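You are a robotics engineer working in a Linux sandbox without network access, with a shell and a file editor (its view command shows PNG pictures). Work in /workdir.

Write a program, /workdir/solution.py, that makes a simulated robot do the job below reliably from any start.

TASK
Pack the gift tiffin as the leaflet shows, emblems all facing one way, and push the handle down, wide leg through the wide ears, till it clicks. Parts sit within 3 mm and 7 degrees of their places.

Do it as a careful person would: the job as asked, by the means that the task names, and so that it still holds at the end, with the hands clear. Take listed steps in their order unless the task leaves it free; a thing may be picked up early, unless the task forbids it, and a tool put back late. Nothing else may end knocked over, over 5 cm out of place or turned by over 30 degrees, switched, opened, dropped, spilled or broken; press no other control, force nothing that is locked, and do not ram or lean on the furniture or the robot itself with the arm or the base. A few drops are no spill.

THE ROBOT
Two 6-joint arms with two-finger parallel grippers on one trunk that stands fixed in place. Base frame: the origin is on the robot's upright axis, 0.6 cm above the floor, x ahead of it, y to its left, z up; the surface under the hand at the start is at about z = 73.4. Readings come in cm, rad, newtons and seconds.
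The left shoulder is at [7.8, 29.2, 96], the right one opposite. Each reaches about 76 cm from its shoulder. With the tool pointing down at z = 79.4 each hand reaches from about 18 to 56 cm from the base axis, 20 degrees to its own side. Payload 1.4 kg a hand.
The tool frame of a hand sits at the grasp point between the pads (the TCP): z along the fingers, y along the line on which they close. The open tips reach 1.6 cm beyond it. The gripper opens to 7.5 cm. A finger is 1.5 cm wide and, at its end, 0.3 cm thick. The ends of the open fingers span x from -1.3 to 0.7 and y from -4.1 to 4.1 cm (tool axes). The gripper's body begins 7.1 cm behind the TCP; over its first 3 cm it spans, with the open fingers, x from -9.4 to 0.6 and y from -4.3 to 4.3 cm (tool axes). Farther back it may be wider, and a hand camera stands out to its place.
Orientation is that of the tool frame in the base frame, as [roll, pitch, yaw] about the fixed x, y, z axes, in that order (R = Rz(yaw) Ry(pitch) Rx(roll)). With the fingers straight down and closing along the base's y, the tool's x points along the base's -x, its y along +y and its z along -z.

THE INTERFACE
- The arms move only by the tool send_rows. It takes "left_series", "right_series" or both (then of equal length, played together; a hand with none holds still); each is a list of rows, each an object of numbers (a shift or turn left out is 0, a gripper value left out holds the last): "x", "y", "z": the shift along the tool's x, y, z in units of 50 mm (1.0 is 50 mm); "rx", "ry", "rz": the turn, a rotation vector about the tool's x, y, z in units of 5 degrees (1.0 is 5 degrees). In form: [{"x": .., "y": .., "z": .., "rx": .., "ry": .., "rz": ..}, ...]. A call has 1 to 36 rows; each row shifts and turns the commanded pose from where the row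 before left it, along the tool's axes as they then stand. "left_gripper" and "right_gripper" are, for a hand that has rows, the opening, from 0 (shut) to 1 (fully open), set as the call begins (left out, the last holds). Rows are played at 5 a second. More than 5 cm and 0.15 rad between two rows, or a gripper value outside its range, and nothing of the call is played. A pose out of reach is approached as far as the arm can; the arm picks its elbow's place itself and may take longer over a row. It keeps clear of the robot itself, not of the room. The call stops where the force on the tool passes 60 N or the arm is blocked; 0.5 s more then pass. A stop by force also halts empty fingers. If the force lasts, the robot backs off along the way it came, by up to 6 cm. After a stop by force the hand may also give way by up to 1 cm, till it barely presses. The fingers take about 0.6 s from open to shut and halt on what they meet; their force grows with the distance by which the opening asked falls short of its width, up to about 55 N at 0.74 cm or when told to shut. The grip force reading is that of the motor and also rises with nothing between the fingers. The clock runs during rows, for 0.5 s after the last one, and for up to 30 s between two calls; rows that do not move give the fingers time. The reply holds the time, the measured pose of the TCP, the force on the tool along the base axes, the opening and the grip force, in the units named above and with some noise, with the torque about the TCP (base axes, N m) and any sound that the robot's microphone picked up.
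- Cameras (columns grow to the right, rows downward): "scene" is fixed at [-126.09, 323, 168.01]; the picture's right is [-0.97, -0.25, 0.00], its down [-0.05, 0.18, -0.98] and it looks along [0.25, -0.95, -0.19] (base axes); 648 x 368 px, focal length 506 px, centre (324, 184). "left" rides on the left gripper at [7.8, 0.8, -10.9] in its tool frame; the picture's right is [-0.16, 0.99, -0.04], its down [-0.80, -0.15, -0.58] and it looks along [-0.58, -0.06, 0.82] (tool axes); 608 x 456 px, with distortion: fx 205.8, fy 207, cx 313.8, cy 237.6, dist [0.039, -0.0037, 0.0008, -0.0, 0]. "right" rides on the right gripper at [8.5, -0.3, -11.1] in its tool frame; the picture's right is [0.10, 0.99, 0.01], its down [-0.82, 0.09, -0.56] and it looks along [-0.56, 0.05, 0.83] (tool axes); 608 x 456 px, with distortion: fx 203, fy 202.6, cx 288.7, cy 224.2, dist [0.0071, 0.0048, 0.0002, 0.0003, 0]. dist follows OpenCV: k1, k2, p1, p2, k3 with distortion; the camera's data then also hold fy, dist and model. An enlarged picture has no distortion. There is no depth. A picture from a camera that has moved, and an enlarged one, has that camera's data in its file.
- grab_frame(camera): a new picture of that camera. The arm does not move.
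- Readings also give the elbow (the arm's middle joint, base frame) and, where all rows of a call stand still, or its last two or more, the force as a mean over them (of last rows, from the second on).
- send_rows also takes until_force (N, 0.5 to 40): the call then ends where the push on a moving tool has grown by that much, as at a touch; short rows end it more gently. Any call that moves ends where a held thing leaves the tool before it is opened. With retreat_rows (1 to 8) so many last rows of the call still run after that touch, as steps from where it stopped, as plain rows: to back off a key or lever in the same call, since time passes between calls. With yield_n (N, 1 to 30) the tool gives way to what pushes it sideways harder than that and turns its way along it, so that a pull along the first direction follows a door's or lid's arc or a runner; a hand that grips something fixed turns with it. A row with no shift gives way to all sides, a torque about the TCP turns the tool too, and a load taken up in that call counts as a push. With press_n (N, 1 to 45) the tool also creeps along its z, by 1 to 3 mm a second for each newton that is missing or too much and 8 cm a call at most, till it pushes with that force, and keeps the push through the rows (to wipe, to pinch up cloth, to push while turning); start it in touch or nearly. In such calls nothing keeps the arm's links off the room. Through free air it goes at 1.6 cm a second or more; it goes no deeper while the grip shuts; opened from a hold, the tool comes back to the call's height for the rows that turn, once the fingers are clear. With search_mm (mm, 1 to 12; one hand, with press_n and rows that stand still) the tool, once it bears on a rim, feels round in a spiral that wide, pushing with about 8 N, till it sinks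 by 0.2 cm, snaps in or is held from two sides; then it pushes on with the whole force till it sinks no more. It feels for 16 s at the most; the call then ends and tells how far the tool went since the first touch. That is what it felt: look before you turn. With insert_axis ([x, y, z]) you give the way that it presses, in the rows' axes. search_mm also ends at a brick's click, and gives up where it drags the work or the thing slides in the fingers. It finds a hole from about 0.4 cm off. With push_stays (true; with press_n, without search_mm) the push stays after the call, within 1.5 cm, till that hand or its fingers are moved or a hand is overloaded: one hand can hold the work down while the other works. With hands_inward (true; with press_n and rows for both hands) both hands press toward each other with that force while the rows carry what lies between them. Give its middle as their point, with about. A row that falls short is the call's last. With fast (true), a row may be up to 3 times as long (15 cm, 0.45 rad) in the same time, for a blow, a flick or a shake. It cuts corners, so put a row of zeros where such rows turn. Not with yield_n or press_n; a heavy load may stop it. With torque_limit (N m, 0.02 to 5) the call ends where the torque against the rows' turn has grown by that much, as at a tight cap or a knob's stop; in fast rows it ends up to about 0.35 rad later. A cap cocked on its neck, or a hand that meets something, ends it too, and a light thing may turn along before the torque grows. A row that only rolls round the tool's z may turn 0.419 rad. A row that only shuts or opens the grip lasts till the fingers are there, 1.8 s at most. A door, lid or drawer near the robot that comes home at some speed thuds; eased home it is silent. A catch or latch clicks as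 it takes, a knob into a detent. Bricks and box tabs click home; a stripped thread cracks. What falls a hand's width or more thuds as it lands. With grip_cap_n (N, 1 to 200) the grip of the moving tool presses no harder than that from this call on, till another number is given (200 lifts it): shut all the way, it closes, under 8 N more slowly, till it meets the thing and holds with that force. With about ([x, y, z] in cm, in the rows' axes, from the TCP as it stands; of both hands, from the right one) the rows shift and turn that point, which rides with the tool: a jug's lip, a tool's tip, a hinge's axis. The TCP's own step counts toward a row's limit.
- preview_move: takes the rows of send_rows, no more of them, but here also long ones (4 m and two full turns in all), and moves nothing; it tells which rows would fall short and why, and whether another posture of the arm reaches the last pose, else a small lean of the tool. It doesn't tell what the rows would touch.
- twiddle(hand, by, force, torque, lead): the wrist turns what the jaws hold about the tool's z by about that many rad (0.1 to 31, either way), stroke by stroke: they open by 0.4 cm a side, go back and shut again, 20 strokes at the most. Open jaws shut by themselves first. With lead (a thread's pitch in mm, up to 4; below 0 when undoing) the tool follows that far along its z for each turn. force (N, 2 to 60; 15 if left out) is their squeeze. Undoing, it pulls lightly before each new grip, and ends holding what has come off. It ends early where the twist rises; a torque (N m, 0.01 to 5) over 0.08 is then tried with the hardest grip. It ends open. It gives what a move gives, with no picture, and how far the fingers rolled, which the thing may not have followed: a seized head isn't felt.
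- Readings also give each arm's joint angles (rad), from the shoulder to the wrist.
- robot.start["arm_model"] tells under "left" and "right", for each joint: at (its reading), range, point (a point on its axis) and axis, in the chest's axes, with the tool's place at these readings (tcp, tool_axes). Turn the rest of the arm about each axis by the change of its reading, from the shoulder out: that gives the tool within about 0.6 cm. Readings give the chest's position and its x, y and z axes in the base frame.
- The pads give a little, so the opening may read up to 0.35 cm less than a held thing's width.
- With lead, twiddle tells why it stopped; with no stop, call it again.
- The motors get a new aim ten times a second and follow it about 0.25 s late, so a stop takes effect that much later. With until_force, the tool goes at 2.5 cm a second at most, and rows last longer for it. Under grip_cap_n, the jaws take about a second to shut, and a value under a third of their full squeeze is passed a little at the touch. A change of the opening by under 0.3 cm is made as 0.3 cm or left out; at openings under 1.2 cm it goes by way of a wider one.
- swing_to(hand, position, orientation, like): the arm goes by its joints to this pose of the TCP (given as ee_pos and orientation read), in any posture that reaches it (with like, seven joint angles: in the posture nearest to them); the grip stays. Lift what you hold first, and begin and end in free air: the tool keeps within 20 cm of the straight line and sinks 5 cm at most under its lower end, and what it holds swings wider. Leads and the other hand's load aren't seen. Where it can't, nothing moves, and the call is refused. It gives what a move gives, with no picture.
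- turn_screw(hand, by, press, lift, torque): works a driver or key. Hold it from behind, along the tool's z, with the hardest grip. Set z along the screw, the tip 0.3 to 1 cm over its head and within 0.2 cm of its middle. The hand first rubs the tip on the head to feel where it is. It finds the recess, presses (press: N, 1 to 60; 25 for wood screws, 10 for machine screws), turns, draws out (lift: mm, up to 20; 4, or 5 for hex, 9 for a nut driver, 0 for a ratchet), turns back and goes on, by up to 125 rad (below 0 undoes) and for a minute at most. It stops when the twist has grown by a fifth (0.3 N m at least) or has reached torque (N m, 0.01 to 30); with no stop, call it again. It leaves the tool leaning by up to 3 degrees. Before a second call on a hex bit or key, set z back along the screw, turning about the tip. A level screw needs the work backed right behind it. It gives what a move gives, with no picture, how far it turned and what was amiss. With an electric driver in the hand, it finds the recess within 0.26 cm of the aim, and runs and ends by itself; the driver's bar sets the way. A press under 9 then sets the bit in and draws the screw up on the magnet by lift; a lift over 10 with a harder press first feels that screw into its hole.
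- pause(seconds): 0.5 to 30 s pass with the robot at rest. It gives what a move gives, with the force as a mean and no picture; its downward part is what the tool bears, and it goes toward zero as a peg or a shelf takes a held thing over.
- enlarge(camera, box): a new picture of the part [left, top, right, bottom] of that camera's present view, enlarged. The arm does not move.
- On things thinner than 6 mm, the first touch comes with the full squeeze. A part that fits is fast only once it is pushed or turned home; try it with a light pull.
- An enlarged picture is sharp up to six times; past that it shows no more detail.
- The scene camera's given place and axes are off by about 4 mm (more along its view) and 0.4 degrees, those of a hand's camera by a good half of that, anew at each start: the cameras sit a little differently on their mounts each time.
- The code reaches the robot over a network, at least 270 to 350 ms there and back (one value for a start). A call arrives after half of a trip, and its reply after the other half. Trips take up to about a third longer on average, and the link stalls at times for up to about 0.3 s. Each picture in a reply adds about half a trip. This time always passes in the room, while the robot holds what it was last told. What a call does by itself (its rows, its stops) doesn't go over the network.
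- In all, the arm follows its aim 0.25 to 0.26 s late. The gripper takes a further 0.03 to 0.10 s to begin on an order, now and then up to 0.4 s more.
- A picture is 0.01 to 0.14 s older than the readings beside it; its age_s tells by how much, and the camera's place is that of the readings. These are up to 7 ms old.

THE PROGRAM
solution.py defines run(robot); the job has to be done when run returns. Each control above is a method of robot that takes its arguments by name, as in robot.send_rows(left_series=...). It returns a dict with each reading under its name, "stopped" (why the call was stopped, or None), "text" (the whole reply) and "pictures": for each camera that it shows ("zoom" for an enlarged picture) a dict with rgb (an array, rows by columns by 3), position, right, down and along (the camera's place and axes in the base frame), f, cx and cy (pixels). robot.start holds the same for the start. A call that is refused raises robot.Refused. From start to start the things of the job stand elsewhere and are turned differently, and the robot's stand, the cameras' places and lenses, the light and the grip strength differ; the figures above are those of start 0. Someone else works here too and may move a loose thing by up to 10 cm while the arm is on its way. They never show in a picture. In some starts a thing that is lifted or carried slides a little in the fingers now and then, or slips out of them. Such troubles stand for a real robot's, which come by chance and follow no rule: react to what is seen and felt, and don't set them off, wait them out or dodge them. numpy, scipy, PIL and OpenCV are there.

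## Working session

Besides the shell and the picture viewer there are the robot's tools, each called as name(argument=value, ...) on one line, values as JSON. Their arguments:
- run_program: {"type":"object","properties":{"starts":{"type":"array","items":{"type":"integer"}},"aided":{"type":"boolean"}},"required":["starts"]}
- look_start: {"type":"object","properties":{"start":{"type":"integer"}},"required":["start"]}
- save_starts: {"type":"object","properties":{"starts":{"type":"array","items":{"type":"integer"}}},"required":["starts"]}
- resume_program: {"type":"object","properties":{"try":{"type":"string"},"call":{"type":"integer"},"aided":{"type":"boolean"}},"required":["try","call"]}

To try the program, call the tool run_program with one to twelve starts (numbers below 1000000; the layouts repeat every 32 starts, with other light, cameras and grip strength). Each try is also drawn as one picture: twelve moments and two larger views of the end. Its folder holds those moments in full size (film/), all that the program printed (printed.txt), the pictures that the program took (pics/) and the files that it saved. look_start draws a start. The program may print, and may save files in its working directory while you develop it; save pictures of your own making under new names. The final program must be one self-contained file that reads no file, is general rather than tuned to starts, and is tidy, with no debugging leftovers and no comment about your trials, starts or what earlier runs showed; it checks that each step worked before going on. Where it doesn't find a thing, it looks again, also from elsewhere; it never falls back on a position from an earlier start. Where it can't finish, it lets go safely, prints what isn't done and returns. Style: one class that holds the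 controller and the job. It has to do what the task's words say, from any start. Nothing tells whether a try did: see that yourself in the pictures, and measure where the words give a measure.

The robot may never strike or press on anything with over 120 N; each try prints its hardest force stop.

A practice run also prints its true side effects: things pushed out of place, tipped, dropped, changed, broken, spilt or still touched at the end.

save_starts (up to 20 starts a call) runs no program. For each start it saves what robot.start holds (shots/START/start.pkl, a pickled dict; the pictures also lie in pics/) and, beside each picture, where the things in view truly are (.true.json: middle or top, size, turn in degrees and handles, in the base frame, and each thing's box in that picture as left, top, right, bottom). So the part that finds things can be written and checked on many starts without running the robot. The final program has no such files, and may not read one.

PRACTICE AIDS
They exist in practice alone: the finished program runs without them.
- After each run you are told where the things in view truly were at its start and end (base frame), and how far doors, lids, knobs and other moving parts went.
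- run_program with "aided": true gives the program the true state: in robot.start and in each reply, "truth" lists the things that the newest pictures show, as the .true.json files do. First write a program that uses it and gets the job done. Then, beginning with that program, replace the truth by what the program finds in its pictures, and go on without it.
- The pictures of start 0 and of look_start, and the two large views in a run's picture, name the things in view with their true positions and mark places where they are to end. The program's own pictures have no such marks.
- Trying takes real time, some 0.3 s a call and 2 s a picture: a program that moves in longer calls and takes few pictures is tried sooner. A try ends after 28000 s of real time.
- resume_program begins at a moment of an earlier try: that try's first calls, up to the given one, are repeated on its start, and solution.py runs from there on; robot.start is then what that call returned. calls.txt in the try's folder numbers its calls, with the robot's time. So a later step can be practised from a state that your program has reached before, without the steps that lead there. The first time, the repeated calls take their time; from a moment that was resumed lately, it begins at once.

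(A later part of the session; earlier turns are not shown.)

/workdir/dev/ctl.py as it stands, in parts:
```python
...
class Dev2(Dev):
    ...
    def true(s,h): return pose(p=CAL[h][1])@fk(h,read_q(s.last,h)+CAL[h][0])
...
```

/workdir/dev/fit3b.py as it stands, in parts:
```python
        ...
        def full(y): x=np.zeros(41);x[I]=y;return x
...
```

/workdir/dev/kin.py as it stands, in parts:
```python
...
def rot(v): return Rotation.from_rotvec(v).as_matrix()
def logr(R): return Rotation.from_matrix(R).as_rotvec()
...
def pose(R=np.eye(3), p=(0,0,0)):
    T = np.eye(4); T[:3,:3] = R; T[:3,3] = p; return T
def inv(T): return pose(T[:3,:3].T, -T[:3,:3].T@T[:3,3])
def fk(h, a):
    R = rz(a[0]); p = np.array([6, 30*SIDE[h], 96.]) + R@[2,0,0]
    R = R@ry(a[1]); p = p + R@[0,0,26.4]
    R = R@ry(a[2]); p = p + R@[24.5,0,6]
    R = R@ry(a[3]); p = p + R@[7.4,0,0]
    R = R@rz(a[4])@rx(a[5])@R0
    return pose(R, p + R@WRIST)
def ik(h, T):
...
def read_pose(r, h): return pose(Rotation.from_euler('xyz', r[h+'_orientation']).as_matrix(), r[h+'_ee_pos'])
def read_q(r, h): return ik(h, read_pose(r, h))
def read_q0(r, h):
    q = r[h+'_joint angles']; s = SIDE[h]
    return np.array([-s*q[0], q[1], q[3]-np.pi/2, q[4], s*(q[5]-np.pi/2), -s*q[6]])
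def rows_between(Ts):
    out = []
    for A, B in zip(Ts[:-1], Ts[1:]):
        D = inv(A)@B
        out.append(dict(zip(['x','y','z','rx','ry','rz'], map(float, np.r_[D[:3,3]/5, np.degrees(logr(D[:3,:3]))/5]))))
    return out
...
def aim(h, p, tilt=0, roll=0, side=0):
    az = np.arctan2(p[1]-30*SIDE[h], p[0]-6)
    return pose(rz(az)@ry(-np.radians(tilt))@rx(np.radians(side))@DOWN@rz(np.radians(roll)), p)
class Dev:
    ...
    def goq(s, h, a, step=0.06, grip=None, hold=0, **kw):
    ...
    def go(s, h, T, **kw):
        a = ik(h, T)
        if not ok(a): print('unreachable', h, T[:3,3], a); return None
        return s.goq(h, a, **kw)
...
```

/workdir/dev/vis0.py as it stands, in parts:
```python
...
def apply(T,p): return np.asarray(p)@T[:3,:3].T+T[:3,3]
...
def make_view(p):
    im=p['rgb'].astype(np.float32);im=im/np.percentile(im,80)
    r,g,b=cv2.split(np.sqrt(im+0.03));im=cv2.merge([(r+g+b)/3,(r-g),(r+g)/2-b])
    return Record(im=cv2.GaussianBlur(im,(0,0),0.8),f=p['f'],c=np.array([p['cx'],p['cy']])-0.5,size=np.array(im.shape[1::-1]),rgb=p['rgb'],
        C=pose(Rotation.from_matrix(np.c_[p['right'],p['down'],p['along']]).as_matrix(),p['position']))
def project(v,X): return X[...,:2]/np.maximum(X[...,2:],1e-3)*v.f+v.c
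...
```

View /workdir/v/a.png

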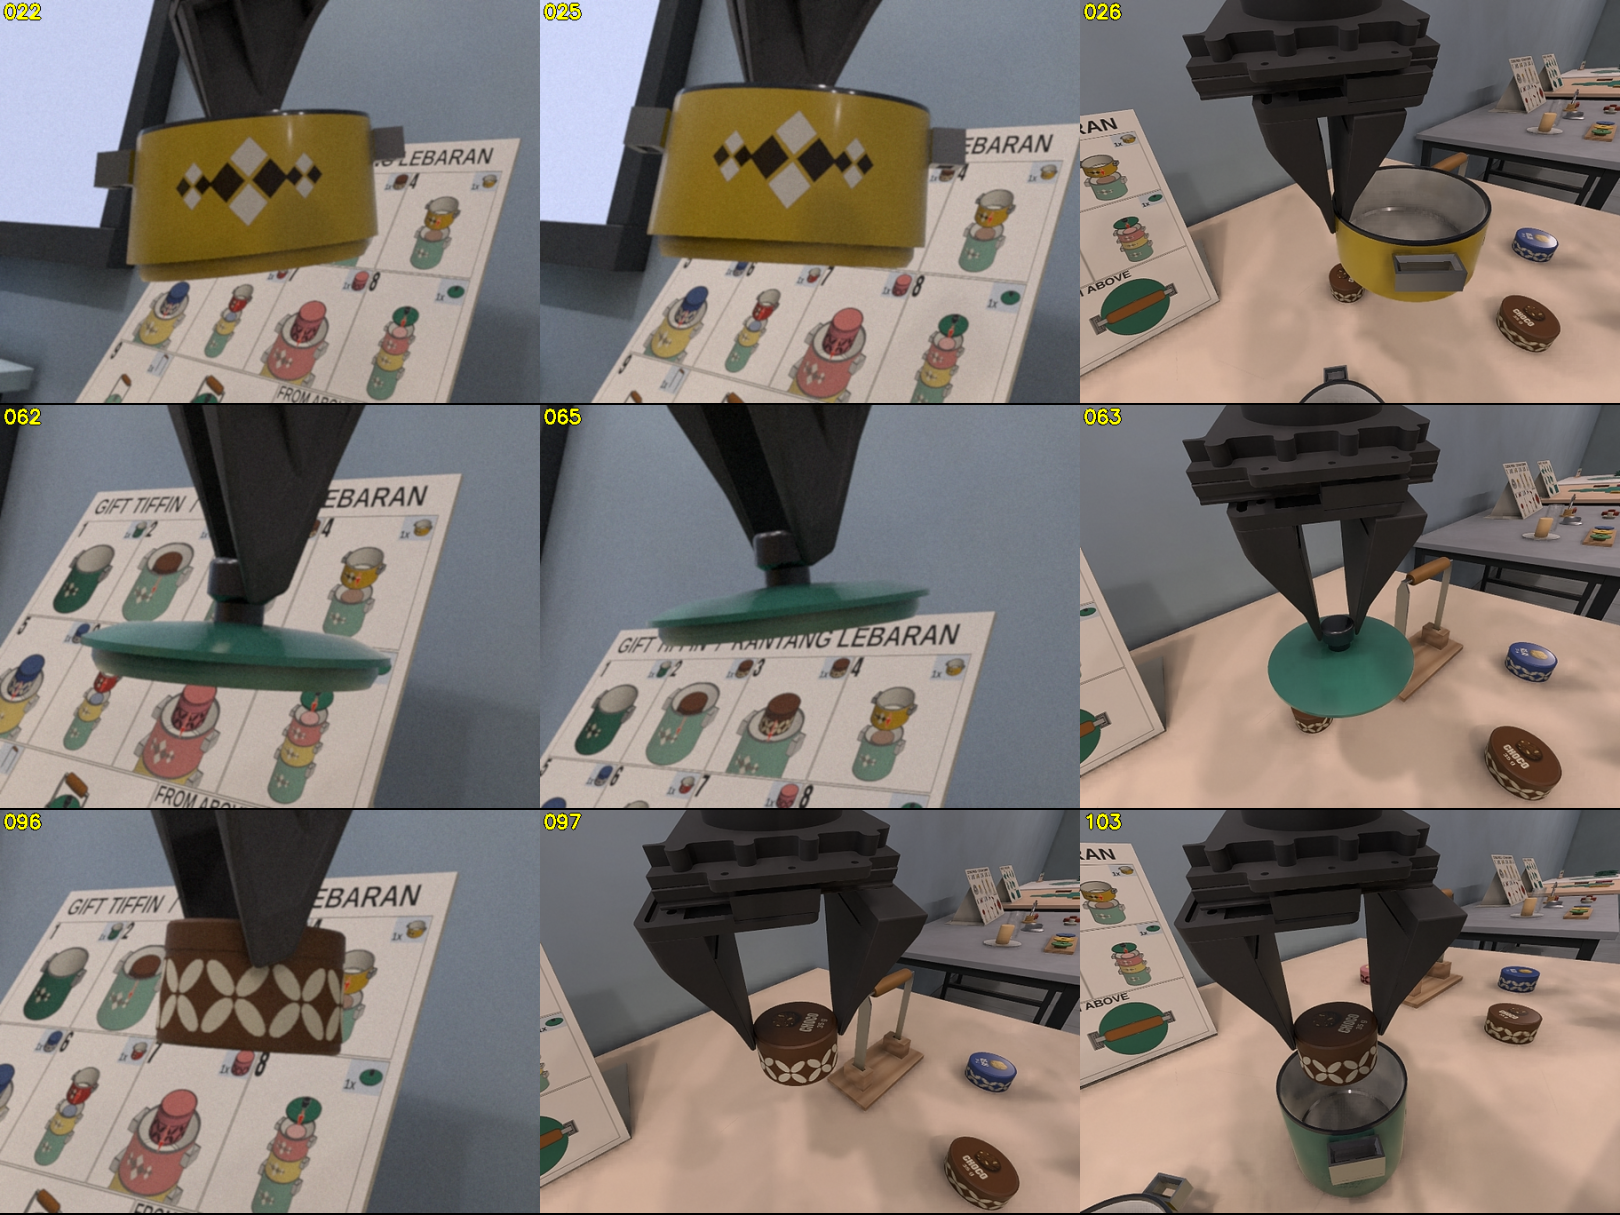

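```bash
cd /workdir
cat > dev/e5.py <<'E'
def run(robot):
    d = Dev(robot); h='left'; rng=np.random.default_rng(0); out={}
    d.go('right',aim('right',[30,-40,101],10))
    a0 = ik(h, aim(h,[44,18,92],22)); d.goq(h,a0,hold=4)
    def play(seq):
        Ts=[fk(h,d.cmd[h])]+[fk(h,a) for a in seq]
        d.last=robot.send_rows(left_series=rows_between(Ts)); d.cmd[h]=np.array(seq[-1]); return read_q(d.last,h)
    a=a0.copy();L=[]
    for sg in (1,-1):
        for k in range(18):
            a=a+sg*.002; L.append(np.r_[a-a0,play([a]*3)-a0])
    out['ramp']=np.array(L)
    for name,amp,n,per in [('d1',.03,12,1),('d2',.02,24,1),('d3',.02,24,2),('d4',.012,16,1)]:
        L=[]
        for k in range(12):
            a=a0+rng.normal(0,.008,6)
            seq=[a+amp*(1-i/n)*(-1)**(i//per)*np.array([.6,.7,-.7,1,1,1]) for i in range(n)]+[a]*3
            L.append(np.r_[a-a0,play(seq)-a0])
        out[name]=np.array(L)
    for name,n in [('a2',2),('a5',5),('a15',15)]:
        L=[]
        for k in range(10):
            a=a0+rng.normal(0,.008,6);v=np.array([1,1,-1,1,1,1])*.035
            play([a-v]*3)
            L.append(np.r_[a-a0,play([a-v*(1-(i+1)/n) for i in range(n)]+[a]*3)-a0])
        out[name]=np.array(L)
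    pickle.dump(out,open('out.pkl','wb'))
E
cat dev/kin.py dev/e5.py > solution.py
```

```text
(no output)
```

run_program(starts=[1,8])

```text
start 1: the program ran to its end; ended at 448 s after 146 calls; force stops 0; side effects: none; picture: runs/009_start1/film.png
truly, at the start (base frame, cm): deep tiffin tin middle [34.6, 22.3, 78.5], turned -25.0 degrees; choco cookie tub middle [34.0, -2.8, 76.4], turned 168.0 degrees; choco cookie tub middle [51.0, 12.1, 76.4], turned -50.0 degrees; yellow tiffin tin middle [31.9, 37.9, 77.2], turned -46.0 degrees; cheese cookie tub middle [40.1, -18.3, 76.4], turned 124.0 degrees; red tiffin tin middle [29.4, 52.6, 77.2], turned -118.0 degrees; jam cookie tub middle [60.7, -2.0, 76.4], turned -87.0 degrees; tiffin lid middle [44.4, 50.8, 76.3], turned 76.0 degrees; tiffin handle middle [50.4, -6.5, 83.9], turned -82.0 degrees; handle stand middle [50.7, -6.5, 76.8], turned -82.0 degrees
truly, at the end (base frame, cm): deep tiffin tin middle [34.6, 22.3, 78.5], turned -25.0 degrees; choco cookie tub middle [34.0, -2.8, 76.4], turned 168.0 degrees; choco cookie tub middle [51.0, 12.1, 76.4], turned -50.0 degrees; yellow tiffin tin middle [31.9, 37.9, 77.2], turned -46.0 degrees; cheese cookie tub middle [40.1, -18.3, 76.4], turned 124.0 degrees; red tiffin tin middle [29.4, 52.6, 77.2], turned -118.0 degrees; jam cookie tub middle [60.7, -2.0, 76.4], turned -87.0 degrees; tiffin lid middle [44.4, 50.8, 76.3], turned 76.0 degrees; tiffin handle middle [50.4, -6.5, 83.9], turned -82.0 degrees; handle stand middle [50.7, -6.5, 76.8], turned -82.0 degrees; leaflet middle [67.0, 52.9, 88.6], turned -83.0 degrees

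start 8: the program ran to its end; ended at 444 s after 146 calls; force stops 0; side effects: none; picture: runs/009_start8/film.png
truly, at the start (base frame, cm): deep tiffin tin middle [41.9, 6.5, 77.8], turned 133.0 degrees; choco cookie tub middle [59.1, -0.8, 75.6], turned -10.0 degrees; choco cookie tub middle [48.9, -5.0, 75.6], turned 68.0 degrees; yellow tiffin tin middle [38.2, 48.8, 76.4], turned -178.0 degrees; cheese cookie tub middle [38.4, -7.7, 75.6], turned 96.0 degrees; red tiffin tin middle [35.0, 27.3, 76.4], turned -102.0 degrees; jam cookie tub middle [30.2, 4.6, 75.6], turned 10.0 degrees; tiffin lid middle [50.6, 25.3, 75.5], turned 145.0 degrees; tiffin handle middle [62.1, -15.8, 83.2], turned -137.0 degrees; handle stand middle [62.3, -16.0, 76.1], turned -137.0 degrees
truly, at the end (base frame, cm): deep tiffin tin middle [41.9, 6.5, 77.8], turned 133.0 degrees; choco cookie tub middle [59.1, -0.8, 75.6], turned -10.0 degrees; choco cookie tub middle [48.9, -5.0, 75.6], turned 68.0 degrees; yellow tiffin tin middle [38.2, 48.8, 76.4], turned -178.0 degrees; cheese cookie tub middle [38.4, -7.7, 75.6], turned 96.0 degrees; red tiffin tin middle [35.0, 27.3, 76.4], turned -102.0 degrees; jam cookie tub middle [30.2, 4.6, 75.6], turned 10.0 degrees; tiffin lid middle [50.6, 25.3, 75.5], turned 145.0 degrees; tiffin handle middle [62.1, -15.8, 83.2], turned -137.0 degrees; handle stand middle [62.3, -16.0, 76.1], turned -137.0 degrees; leaflet middle [81.8, 36.1, 87.2], turned -95.0 degrees
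```

```bash
cd /workdir; python3 - <<'E'
import pickle,numpy as np
np.set_printoptions(precision=1,suppress=True,linewidth=250)
for r in ('009_start1','009_start8'):
    o=pickle.load(open(f'runs/{r}/out.pkl','rb'))
    print(np.round(o['ramp'][:,[0,6,7,8,9,10,11]].T*1e3).astype(int))
    for k,v in o.items():
        if k!='ramp': e=(v[:,6:]-v[:,:6])*1e3;print(k,e.mean(0),e.std(0))
E
```

```text
[[ 2  4  6  8 10 12 14 16 18 20 22 24 26 28 30 32 34 36 34 32 30 28 26 24 22 20 18 16 14 12 10  8  6  4  2  0]
 [-1  3  5  7 11 13 14 17 19 21 21 21 23 22 27 30 31 33 33 32 31 31 28 23 24 19 16 18 14 13 11 10  7  7  4  1]
 [-3 -2 -2 -1  2  9  8 13 14 14 16 20 19 21 28 28 29 32 30 33 31 31 28 28 29 23 25 21 18 15 14  8  6  8  6  6]
 [ 7 11 11 17 16 11 18 15 15 19 21 20 29 28 28 34 35 35 37 28 26 23 25 24 21 24 15 14 14 12 11 15 13  7  3  1]
 [ 3  3  2  2  5 10  9 14 20 19 20 24 23 25 28 28 30 35 33 36 35 36 35 33 34 26 25 24 23 20 18 12 13 11 10 12]
 [-1  0  1  4  3  5  8  7 10 10 15 20 20 24 26 27 33 34 33 33 33 28 30 29 26 26 26 22 23 21 19 11 11  7  7  5]
 [-8 -4 -4  1  2  4  6 12 11 11 15 15 15 17 18 23 23 28 27 26 25 28 27 25 25 26 22 23 21 19 19 18 13 14  8  8]]
d1 [-0.9  1.3 -1.8  2.9  0.7 -0.7] [2.3 2.8 3.5 3.1 1.8 2.2]
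d2 [-1.2  1.7 -1.8 -0.4  1.5 -1.2] [1.6 1.4 3.3 2.6 1.8 3.4]
d3 [ 0.3  2.1 -2.4  0.8 -0.   0.4] [1.4 1.3 4.  2.5 1.3 1.3]
d4 [ 1.2  0.   6.4 -3.  -1.4  0.5] [1.5 2.2 3.3 4.1 2.9 3.5]
a2 [ -1.3  -5.3   9.5 -12.7  -9.3 -11.4] [1.9 2.6 3.4 2.5 2.1 2.4]
a5 [  3.   -7.9  14.  -16.9 -12.2  -5.9] [1.9 2.4 4.1 4.8 2.6 1.7]
a15 [ -3.8  -5.1  13.5 -17.8 -10.4  -8.6] [3.9 3.5 3.8 3.4 3.2 2.2]
[[ 2  4  6  8 10 12 14 16 18 20 22 24 26 28 30 32 34 36 34 32 30 28 26 24 22 20 18 16 14 12 10  8  6  4  2  0]
 [ 9  9 11 10 13 13 13 18 19 20 21 23 26 27 31 32 33 34 32 31 30 30 27 26 25 25 23 19 17 14 13  9  7  4  2  2]
 [ 1  5  3  5 10 12 12 14 19 17 18 19 21 28 28 29 31 30 36 36 35 35 34 29 29 26 23 23 14 15 10 12 10 10 10  2]
 [-4 -7  5  5  7  8 12 14 14 23 22 21 28 26 30 32 31 37 24 25 25 20 20 19 12 11 13 10 16 14 14  7  5  4 -1  2]
 [12 11 11 12 13 12 13 10 12 12 13 19 18 24 25 25 30 29 35 33 34 37 37 34 35 36 34 36 22 22 18 20 17 12 12  5]
 [-8 -7 -7 -5  0  3  9  9  9  9 14 14 14 20 19 22 22 27 27 28 28 26 26 25 26 23 24 24 21 21 15 16 15 11 10  1]
 [17 17 17 16 17 16 17 17 17 19 17 18 18 17 21 26 27 26 26 26 24 25 26 25 25 26 24 24 24 24 16 17 15  8  8  9]]
d1 [-0.6  2.3 -4.6  3.5 -0.2 -0.6] [1.4 2.  3.2 3.  2.  2.2]
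d2 [ 0.2  1.9 -2.6  1.   0.3 -1. ] [1.8 1.5 4.  2.3 1.8 2.1]
d3 [ 1.9  2.1 -2.8  1.2 -1.8  1.3] [1.7 2.1 3.5 2.1 1.1 1.1]
d4 [ 2.2  1.7  2.5 -2.2 -2.7  2.1] [2.  2.1 4.5 3.3 3.9 4.1]
a2 [  2.9  -7.6  12.  -15.5 -14.8  -4.8] [2.1 4.9 6.8 5.6 2.  1.9]
a5 [  2.1  -8.5  13.1 -17.8 -14.7  -5.2] [2.3 3.  4.2 3.2 1.3 2.4]
a15 [ -1.2  -2.4   8.7 -16.4 -12.7  -7.3] [2.9 3.2 6.3 6.8 1.4 3.2]
```

```bash
cd /workdir; cat > dev/e5.py <<'E'
def run(robot):
    d = Dev(robot); h='left'; out={}
    d.go('right',aim('right',[30,-40,101],10))
    a0 = ik(h, aim(h,[44,18,92],22)); d.goq(h,a0,hold=4); T0=fk(h,a0)
    def rec(name,r):
        out.setdefault(name,[]).append(np.r_[(read_q0(r,h)-a0)*1e3,(read_pose(r,h)[:3,3]-T0[:3,3])*100])
    for k in range(8): rec('pause',robot.pause(seconds=.5))
    for k in range(16): rec('zero1',robot.send_rows(left_series=[{}]))
    for k in range(16): rec('zero6',robot.send_rows(left_series=[{}]*6))
    for k in range(16): rec('tiny',robot.send_rows(left_series=[{'z':1e-4}]))
    for k in range(16): rec('z.2mm',robot.send_rows(left_series=[{'z':4e-3}]))
    for k in range(16): rec('z.2mm until',robot.send_rows(left_series=[{'z':4e-3}],until_force=20))
    for k in range(8): rec('other hand',robot.send_rows(right_series=[{'z':4e-3}]))
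    for k in range(8):
        rec('z1mm+pause',robot.send_rows(left_series=[{'z':2e-2}])); rec('z1mm+pause',robot.pause(seconds=.5))
    pickle.dump(out,open('out.pkl','wb'))
E
cat dev/kin.py dev/e5.py > solution.py
```

```text
(no output)
```

run_program(starts=[1], aided=true)

```text
start 1: the program ran to its end; ended at 150 s after 114 calls; force stops 0; side effects: none; picture: runs/010_start1/film.png
truly, at the start (base frame, cm): deep tiffin tin middle [34.6, 22.3, 78.5], turned -25.0 degrees; choco cookie tub middle [34.0, -2.8, 76.4], turned 168.0 degrees; choco cookie tub middle [51.0, 12.1, 76.4], turned -50.0 degrees; yellow tiffin tin middle [31.9, 37.9, 77.2], turned -46.0 degrees; cheese cookie tub middle [40.1, -18.3, 76.4], turned 124.0 degrees; red tiffin tin middle [29.4, 52.6, 77.2], turned -118.0 degrees; jam cookie tub middle [60.7, -2.0, 76.4], turned -87.0 degrees; tiffin lid middle [44.4, 50.8, 76.3], turned 76.0 degrees; tiffin handle middle [50.4, -6.5, 83.9], turned -82.0 degrees; handle stand middle [50.7, -6.5, 76.8], turned -82.0 degrees
truly, at the end (base frame, cm): deep tiffin tin middle [34.6, 22.3, 78.5], turned -25.0 degrees; choco cookie tub middle [34.0, -2.8, 76.4], turned 168.0 degrees; choco cookie tub middle [51.0, 12.1, 76.4], turned -50.0 degrees; yellow tiffin tin middle [31.9, 37.9, 77.2], turned -46.0 degrees; cheese cookie tub middle [40.1, -18.3, 76.4], turned 124.0 degrees; red tiffin tin middle [29.4, 52.6, 77.2], turned -118.0 degrees; jam cookie tub middle [60.7, -2.0, 76.4], turned -87.0 degrees; tiffin lid middle [44.4, 50.8, 76.3], turned 76.0 degrees; tiffin handle middle [50.4, -6.5, 83.9], turned -82.0 degrees; handle stand middle [50.7, -6.5, 76.8], turned -82.0 degrees; leaflet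 middle [67.0, 52.9, 88.6], turned -83.0 degrees
```

```bash
cd /workdir; python3 - <<'E'
import pickle,numpy as np
o=pickle.load(open(f'runs/010_start1/out.pkl','rb'))
for k,v in o.items():
    print(k)
    for j in (0,2,3,6,7,8): print('  ',j,' '.join('%d'%round(x) for x in v[:,j]))
E
```

```text
pauseTraceback (most recent call last):
  File "<stdin>", line 5, in <module>
TypeError: list indices must be integers or slices, not tuple
```

```bash
cd /workdir; cat > dev/po.py <<'E'
import pickle,numpy as np,sys
o=pickle.load(open(f'/workdir/runs/{sys.argv[1]}/out.pkl','rb'))
for k,v in o.items():
    print(k);v=np.array(v)
    for j in eval(sys.argv[2]): print('  ',j,' '.join('%d'%round(x) for x in v[:,j]))
E
python3 dev/po.py 010_start1 0,2,3,6,7,8
```

```text
pause
   0 -3 -3 -3 -3 -3 -3 -3 -3
   2 3 3 3 3 3 3 3 3
   3 6 6 6 6 6 6 6 6
   6 -24 -24 -24 -24 -24 -24 -24 -24
   7 -9 -9 -9 -9 -9 -9 -9 -9
   8 6 6 6 6 6 6 6 6
zero1
   0 -3 -3 -3 -3 -3 -3 -3 -3 -3 -3 -3 -3 -3 -3 -3 -3
   2 3 3 3 3 3 3 3 3 3 3 3 3 3 3 3 3
   3 6 6 6 6 6 6 6 6 6 6 6 6 6 6 6 6
   6 -24 -24 -24 -24 -24 -24 -24 -24 -24 -24 -24 -24 -24 -24 -24 -24
   7 -9 -9 -9 -9 -9 -9 -9 -9 -9 -9 -9 -9 -9 -9 -9 -9
   8 6 6 6 6 6 6 6 6 6 6 6 6 6 6 6 6
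zero6
   0 -3 -3 -3 -3 -3 -3 -3 -3 -3 -3 -3 -3 -3 -3 -3 -3
   2 3 3 3 3 3 3 3 3 3 3 3 3 3 3 3 3
   3 6 6 6 6 6 6 6 6 6 6 6 6 6 6 6 6
   6 -24 -24 -24 -24 -24 -24 -24 -24 -24 -24 -24 -24 -24 -24 -24 -24
   7 -9 -9 -9 -9 -9 -9 -9 -8 -8 -8 -8 -8 -8 -8 -8 -8
   8 6 6 6 6 6 6 6 6 6 6 6 6 6 6 6 5
tiny
   0 -3 -3 -3 -3 -3 -3 -3 -3 -3 -3 -3 -3 -3 -3 -3 -3
   2 3 3 3 3 3 3 3 3 3 3 3 3 3 3 3 3
   3 6 6 6 6 6 6 6 6 6 6 6 6 6 6 6 6
   6 -24 -24 -24 -24 -24 -24 -24 -24 -24 -24 -24 -24 -24 -24 -24 -24
   7 -8 -8 -8 -8 -8 -8 -8 -8 -8 -8 -8 -8 -8 -8 -8 -8
   8 5 5 5 5 5 5 5 5 5 5 5 5 5 5 5 5
z.2mm
   0 -3 -3 -1 -1 -1 -1 -1 -1 -1 -1 -1 -1 -1 -1 -1 -1
   2 3 3 1 1 1 1 1 1 1 1 1 1 1 1 1 1
   3 6 6 6 6 6 6 6 6 6 4 3 3 3 1 1 1
   6 -24 -24 -19 -19 -20 -20 -20 -20 -20 -17 -16 -16 -16 -12 -11 -11
   7 -8 -9 -6 -6 -6 -6 -6 -6 -6 -9 -10 -9 -9 -4 -4 -4
   8 5 5 -4 -3 -4 -4 -4 -4 -4 -22 -22 -20 -19 -23 -22 -22
z.2mm until
   0 -1 1 1 1 1 1 1 1 -3 -1 -1 -1 -1 -1 1 -1
   2 1 3 3 3 4 4 4 4 4 3 3 3 3 4 4 3
   3 1 -3 -3 -4 -6 -6 -6 -6 -6 -6 -6 -6 -6 -8 -8 -8
   6 -11 -2 -1 0 0 0 0 0 -3 -2 -2 -2 -2 1 3 5
   7 -4 0 -1 -1 -4 -4 -4 -4 -15 -11 -11 -11 -11 -8 -6 -9
   8 -22 -28 -28 -32 -32 -32 -32 -32 -33 -35 -35 -35 -35 -41 -43 -50
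other hand
   0 -1 -1 -1 -1 -1 -1 -1 -1
   2 3 3 3 3 3 3 3 3
   3 -8 -8 -8 -8 -8 -8 -8 -8
   6 5 5 5 5 5 5 5 5
   7 -9 -9 -9 -9 -9 -9 -9 -9
   8 -50 -50 -50 -50 -50 -50 -50 -50
z1mm+pause
   0 -1 -1 -1 -1 -1 -1 -1 -1 -1 -1 -1 -1 -1 -1 -1 -1
   2 3 3 3 3 3 3 3 3 4 4 4 6 6 6 8 8
   3 -8 -8 -10 -10 -11 -11 -17 -17 -20 -20 -24 -25 -25 -25 -29 -31
   6 7 7 8 8 12 12 19 20 20 21 28 31 31 31 35 37
   7 -12 -12 -11 -11 -12 -12 -14 -15 -17 -18 -18 -21 -21 -21 -18 -18
   8 -56 -56 -66 -66 -70 -70 -80 -80 -88 -90 -99 -99 -99 -99 -110 -109
```

```bash
cd /workdir; cat > dev/e5.py <<'E'
def run(robot):
    d = Dev(robot); h='left'; out={}; rng=np.random.default_rng(0)
    d.go('right',aim('right',[30,-40,101],10))
    T0=aim(h,[44,18,92],22); d.go(h,T0,hold=4)
    BAND=np.array([1.5,3,1.5,7,6,7])*1e-3
    def play(a,n=1,hold=1,**kw):
        a0=d.cmd[h];Ts=[fk(h,a0+(a-a0)*k/n) for k in range(n+1)]
        d.last=robot.send_rows(left_series=rows_between(Ts)+[{}]*hold,**kw); d.cmd[h]=np.array(a)
    def err(T): M=read_pose(d.last,h); return np.r_[(M[:3,3]-T[:3,3])*10,logr(M[:3,:3]@T[:3,:3].T)*1e3]
    for law in 'ABCD':
        pl=np.zeros(6)
        for k in range(10):
            T=pose(p=rng.normal(0,1,3))@T0@pose(rot(rng.normal(0,.03,3)));a=ik(h,T);L=[]
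            dq=a-read_q(d.last,h);pl=np.sign(dq)*BAND;play(a+pl,4,3);L.append(err(T))
            for it in range(7):
                dq=a-read_q(d.last,h);e=err(T)
                if law=='A': play(d.cmd[h]+dq*np.array([.6,.6,.6,1,1,1]))
                if law=='B':
                    p2=np.where(np.abs(dq)>.0025,np.sign(dq)*BAND*[0,.5,0,1,1,1],pl*[0,1,0,1,1,1]);play(d.cmd[h]+.6*dq+.7*(p2-pl));pl=p2
                if law=='C': play(ik(h,pose(p=-e[:3]*.08)@fk(h,d.cmd[h])))
                if law=='D': play(d.cmd[h]+dq*np.array([.6,.6,.6,1,1,1]),3,3)
                L.append(err(T))
            out.setdefault(law,[]).append(L)
    for step,n in((.2,1),(.5,3),(1.,6)):
        T=pose(p=[0,0,4])@T0;play(ik(h,pose(p=[0,0,1])@T),8,2);play(ik(h,T),4,3);L=[];prev=ik(h,T)
        for k in range(int(min(20,8/step))):
            dq=prev-read_q(d.last,h);T=pose(p=[0,0,-step])@T;a=ik(h,T);play(d.cmd[h]+a-prev+.6*dq,n,1);prev=a;L.append(err(T))
        out['down%g'%step]=L
    pickle.dump(out,open('out.pkl','wb'))
E
cat dev/kin.py dev/e5.py > solution.py
```

```text
(no output)
```

run_program(starts=[8], aided=true)

```text
start 8: the program ran to its end; ended at 591 s after 372 calls; force stops 0; side effects: none; picture: runs/011_start8/film.png
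truly, at the start (base frame, cm): deep tiffin tin middle [41.9, 6.5, 77.8], turned 133.0 degrees; choco cookie tub middle [59.1, -0.8, 75.6], turned -10.0 degrees; choco cookie tub middle [48.9, -5.0, 75.6], turned 68.0 degrees; yellow tiffin tin middle [38.2, 48.8, 76.4], turned -178.0 degrees; cheese cookie tub middle [38.4, -7.7, 75.6], turned 96.0 degrees; red tiffin tin middle [35.0, 27.3, 76.4], turned -102.0 degrees; jam cookie tub middle [30.2, 4.6, 75.6], turned 10.0 degrees; tiffin lid middle [50.6, 25.3, 75.5], turned 145.0 degrees; tiffin handle middle [62.1, -15.8, 83.2], turned -137.0 degrees; handle stand middle [62.3, -16.0, 76.1], turned -137.0 degrees
truly, at the end (base frame, cm): deep tiffin tin middle [41.9, 6.5, 77.8], turned 133.0 degrees; choco cookie tub middle [59.1, -0.8, 75.6], turned -10.0 degrees; choco cookie tub middle [48.9, -5.0, 75.6], turned 68.0 degrees; yellow tiffin tin middle [38.2, 48.8, 76.4], turned -178.0 degrees; cheese cookie tub middle [38.4, -7.7, 75.6], turned 96.0 degrees; red tiffin tin middle [35.0, 27.3, 76.4], turned -102.0 degrees; jam cookie tub middle [30.2, 4.6, 75.6], turned 10.0 degrees; tiffin lid middle [50.6, 25.3, 75.5], turned 145.0 degrees; tiffin handle middle [62.1, -15.8, 83.2], turned -137.0 degrees; handle stand middle [62.3, -16.0, 76.1], turned -137.0 degrees; leaflet middle [81.8, 36.1, 87.2], turned -95.0 degrees
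```

```bash
cd /workdir; python3 - <<'E'
import pickle,numpy as np
np.set_printoptions(precision=1,suppress=True,linewidth=200)
o=pickle.load(open(f'runs/011_start8/out.pkl','rb'))
for k,v in o.items():
    v=np.array(v)
    if v.ndim==3: print(k,'mm',np.sqrt((v[...,:3]**2).sum(2).mean(0)),'mrad',np.sqrt((v[...,3:]**2).sum(2).mean(0)),'hit',np.maximum.accumulate(np.linalg.norm(v[...,:2],axis=2)<.5,1).mean(0))
    else: print(k);print(v.T[:3],np.abs(v[2:,3:]).max(0))
E
```

```text
A mm [1.7 1.  1.1 1.1 1.7 1.3 1.9 1. ] mrad [6.5 3.6 4.9 6.5 7.3 4.3 5.1 3.6] hit [0.  0.2 0.3 0.5 0.5 0.8 0.8 0.8]
B mm [1.7 1.1 0.8 1.  1.1 1.4 1.5 1.4] mrad [6.2 4.4 3.1 4.3 4.3 4.  4.2 4.7] hit [0.2 0.3 0.4 0.7 0.8 0.8 1.  1. ]
C mm [1.7 0.9 0.8 0.8 1.1 1.  0.8 0.9] mrad [5.1 4.  3.9 3.6 4.1 3.3 3.8 3.6] hit [0.  0.2 0.2 0.3 0.5 0.7 0.8 0.9]
D mm [1.8 1.4 1.5 1.5 1.4 1.4 1.2 1.8] mrad [7.  5.  6.2 6.4 7.  6.1 4.  5.7] hit [0.1 0.3 0.3 0.4 0.5 0.5 0.7 0.7]
down0.2
[[-1.   0.3 -1.  -0.9  0.4  0.7 -0.2  0.  -0.1  0.7 -0.1 -0.2  0.7  0.2  0.   0.2  1.1  0.5 -0.1 -1.1]
 [ 0.6 -0.3  0.7  0.5  0.6  0.3 -0.4 -0.3 -0.8 -0.6  0.4  0.2  0.1 -0.7  0.2 -0.3  0.4 -0.2 -0.4 -0.4]
 [ 0.2  0.  -1.7 -0.6  1.2  1.3  0.5 -0.7 -0.1  0.6  0.3  0.5  0.4 -0.3 -0.2  0.6 -0.7 -1.  -0.1 -1.8]] [1.7 3.7 4.9]
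down0.5
[[-1.1  0.3 -1.2 -0.6  0.2 -0.2  0.  -0.7  0.5  0.8  0.6  0.5  0.   0.1 -0.4  0.5]
 [ 0.4 -0.2 -0.1  0.4 -0.6 -0.9  0.6  0.  -0.1  0.5  1.   0.4  0.3  0.9 -0.6 -0.2]
 [ 0.6  1.5 -1.9  0.3  1.4  1.9 -1.  -0.2 -1.1 -0.3  0.9  0.8  0.5 -0.1 -0.3 -0.8]] [2.9 5.  3.5]
down1
[[-0.9 -0.7  0.1 -0.6  0.5 -0.6 -0.7  1.2]
 [ 0.8  0.7  1.   0.4 -0.7 -0.3  0.7 -0.4]
 [ 1.8  0.4 -0.3 -0.4  1.5  0.4 -0.1  1.1]] [2.3 2.4 4.7]
```

```bash
cd /workdir
cat > dev/col.py <<'E'
import json,pickle,numpy as np,cv2
from vis0 import *
col={'deep':(0,120,0),'yell':(0,200,230),'red ':(0,0,220),'choc':(30,60,110),'chee':(220,80,0),'jam ':(200,130,255),'tiff':(180,200,0),'hand':(120,120,120),'grip':(0,0,0)}
im=np.full((600,1600,3),255,np.uint8);S={}
for s in range(32):
    d=pickle.load(open(f'../shots/{s}/start.pkl','rb'))
    for h in ('left','right'):
        p=d['pictures'][h];v=make_view(p);L=np.log(cv2.GaussianBlur(p['rgb'].astype(np.float32),(0,0),.8)+12)
        g=np.array([(x,y,74) for x in np.arange(30,55,1.) for y in np.arange(-20,45,1.)]);X=apply(inv(v.C),g);u=project(v,X).astype(int)
        k=(u>0).all(1)&(u<v.size).all(1)&(X[:,2]>0);c=L[u[k,1],u[k,0]];c=c[c.sum(1)>np.percentile(c.sum(1),60)];tab=np.median(c,0)
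        S.setdefault('table',[]).append([tab[0]-tab[1],tab[1]-tab[2],tab.mean()])
        L=L-tab;F=np.dstack([L[...,0]-L[...,1],L[...,1]-L[...,2],L.mean(2)])
        for t in json.load(open(f'../shots/{s}/pics/000_{h}.true.json'))['things']:
            if 'box' not in t or t['name']=='leaflet':continue
            l,tp,r,b=t['box'];n='grip' if t['name']=='tiffin handle' else t['name'][:4]
            if l<0 or tp<0 or r>608 or b>456:continue
            f=F[tp:b,l:r].reshape(-1,3);raw=f[:,:2]+[tab[0]-tab[1],tab[1]-tab[2]]
            ch=np.minimum(np.linalg.norm(f[:,:2],axis=1),np.linalg.norm(raw,axis=1));f=f[ch>np.percentile(ch,{'grip':93,'deep':85,'red ':88,'yell':88}.get(n,60))]
            m=np.median(f,0);S.setdefault(n,[]).append(m)
            cv2.circle(im,(int(400+m[0]*300),int(330-m[1]*220)),3,col[n],-1);cv2.circle(im,(int(1200+m[0]*300),int(60-m[2]*330)),3,col[n],-1)
for x,y in((400,330),(1200,60)):cv2.drawMarker(im,(x,y),(0,0,0),markerSize=60)
cv2.imwrite('../v/a.png',im)
for n,v in S.items():print(n,len(v),*np.percentile(v,[8,50,92],axis=0).T.round(2))
E
cd dev; python3 col.py
```

```text
table 64 [-0.    0.06  0.13] [0.06 0.15 0.27] [5.07 5.26 5.4 ]
deep 51 [-0.39 -0.3  -0.12] [-0.    0.08  0.16] [-0.91 -0.76 -0.57]
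choc 96 [0.14 0.28 0.38] [-0.06  0.06  0.2 ] [-1.03 -0.88 -0.69]
yell 37 [0.07 0.15 0.23] [0.21 0.46 0.71] [-0.7  -0.54 -0.35]
chee 49 [-0.42 -0.31 -0.2 ] [-0.64 -0.49 -0.41] [-0.89 -0.66 -0.53]
red  33 [0.16 0.47 0.68] [-0.16 -0.09  0.03] [-0.92 -0.7  -0.44]
jam  53 [0.24 0.33 0.41] [-0.32 -0.21 -0.09] [-0.54 -0.31 -0.06]
tiff 40 [-0.67 -0.49 -0.37] [-0.08  0.02  0.11] [-0.72 -0.55 -0.38]
grip 43 [0.1  0.24 0.31] [0.13 0.24 0.34] [-0.73 -0.57 -0.43]
hand 40 [0.06 0.11 0.15] [0.1  0.19 0.27] [-0.57 -0.36 -0.24]
```

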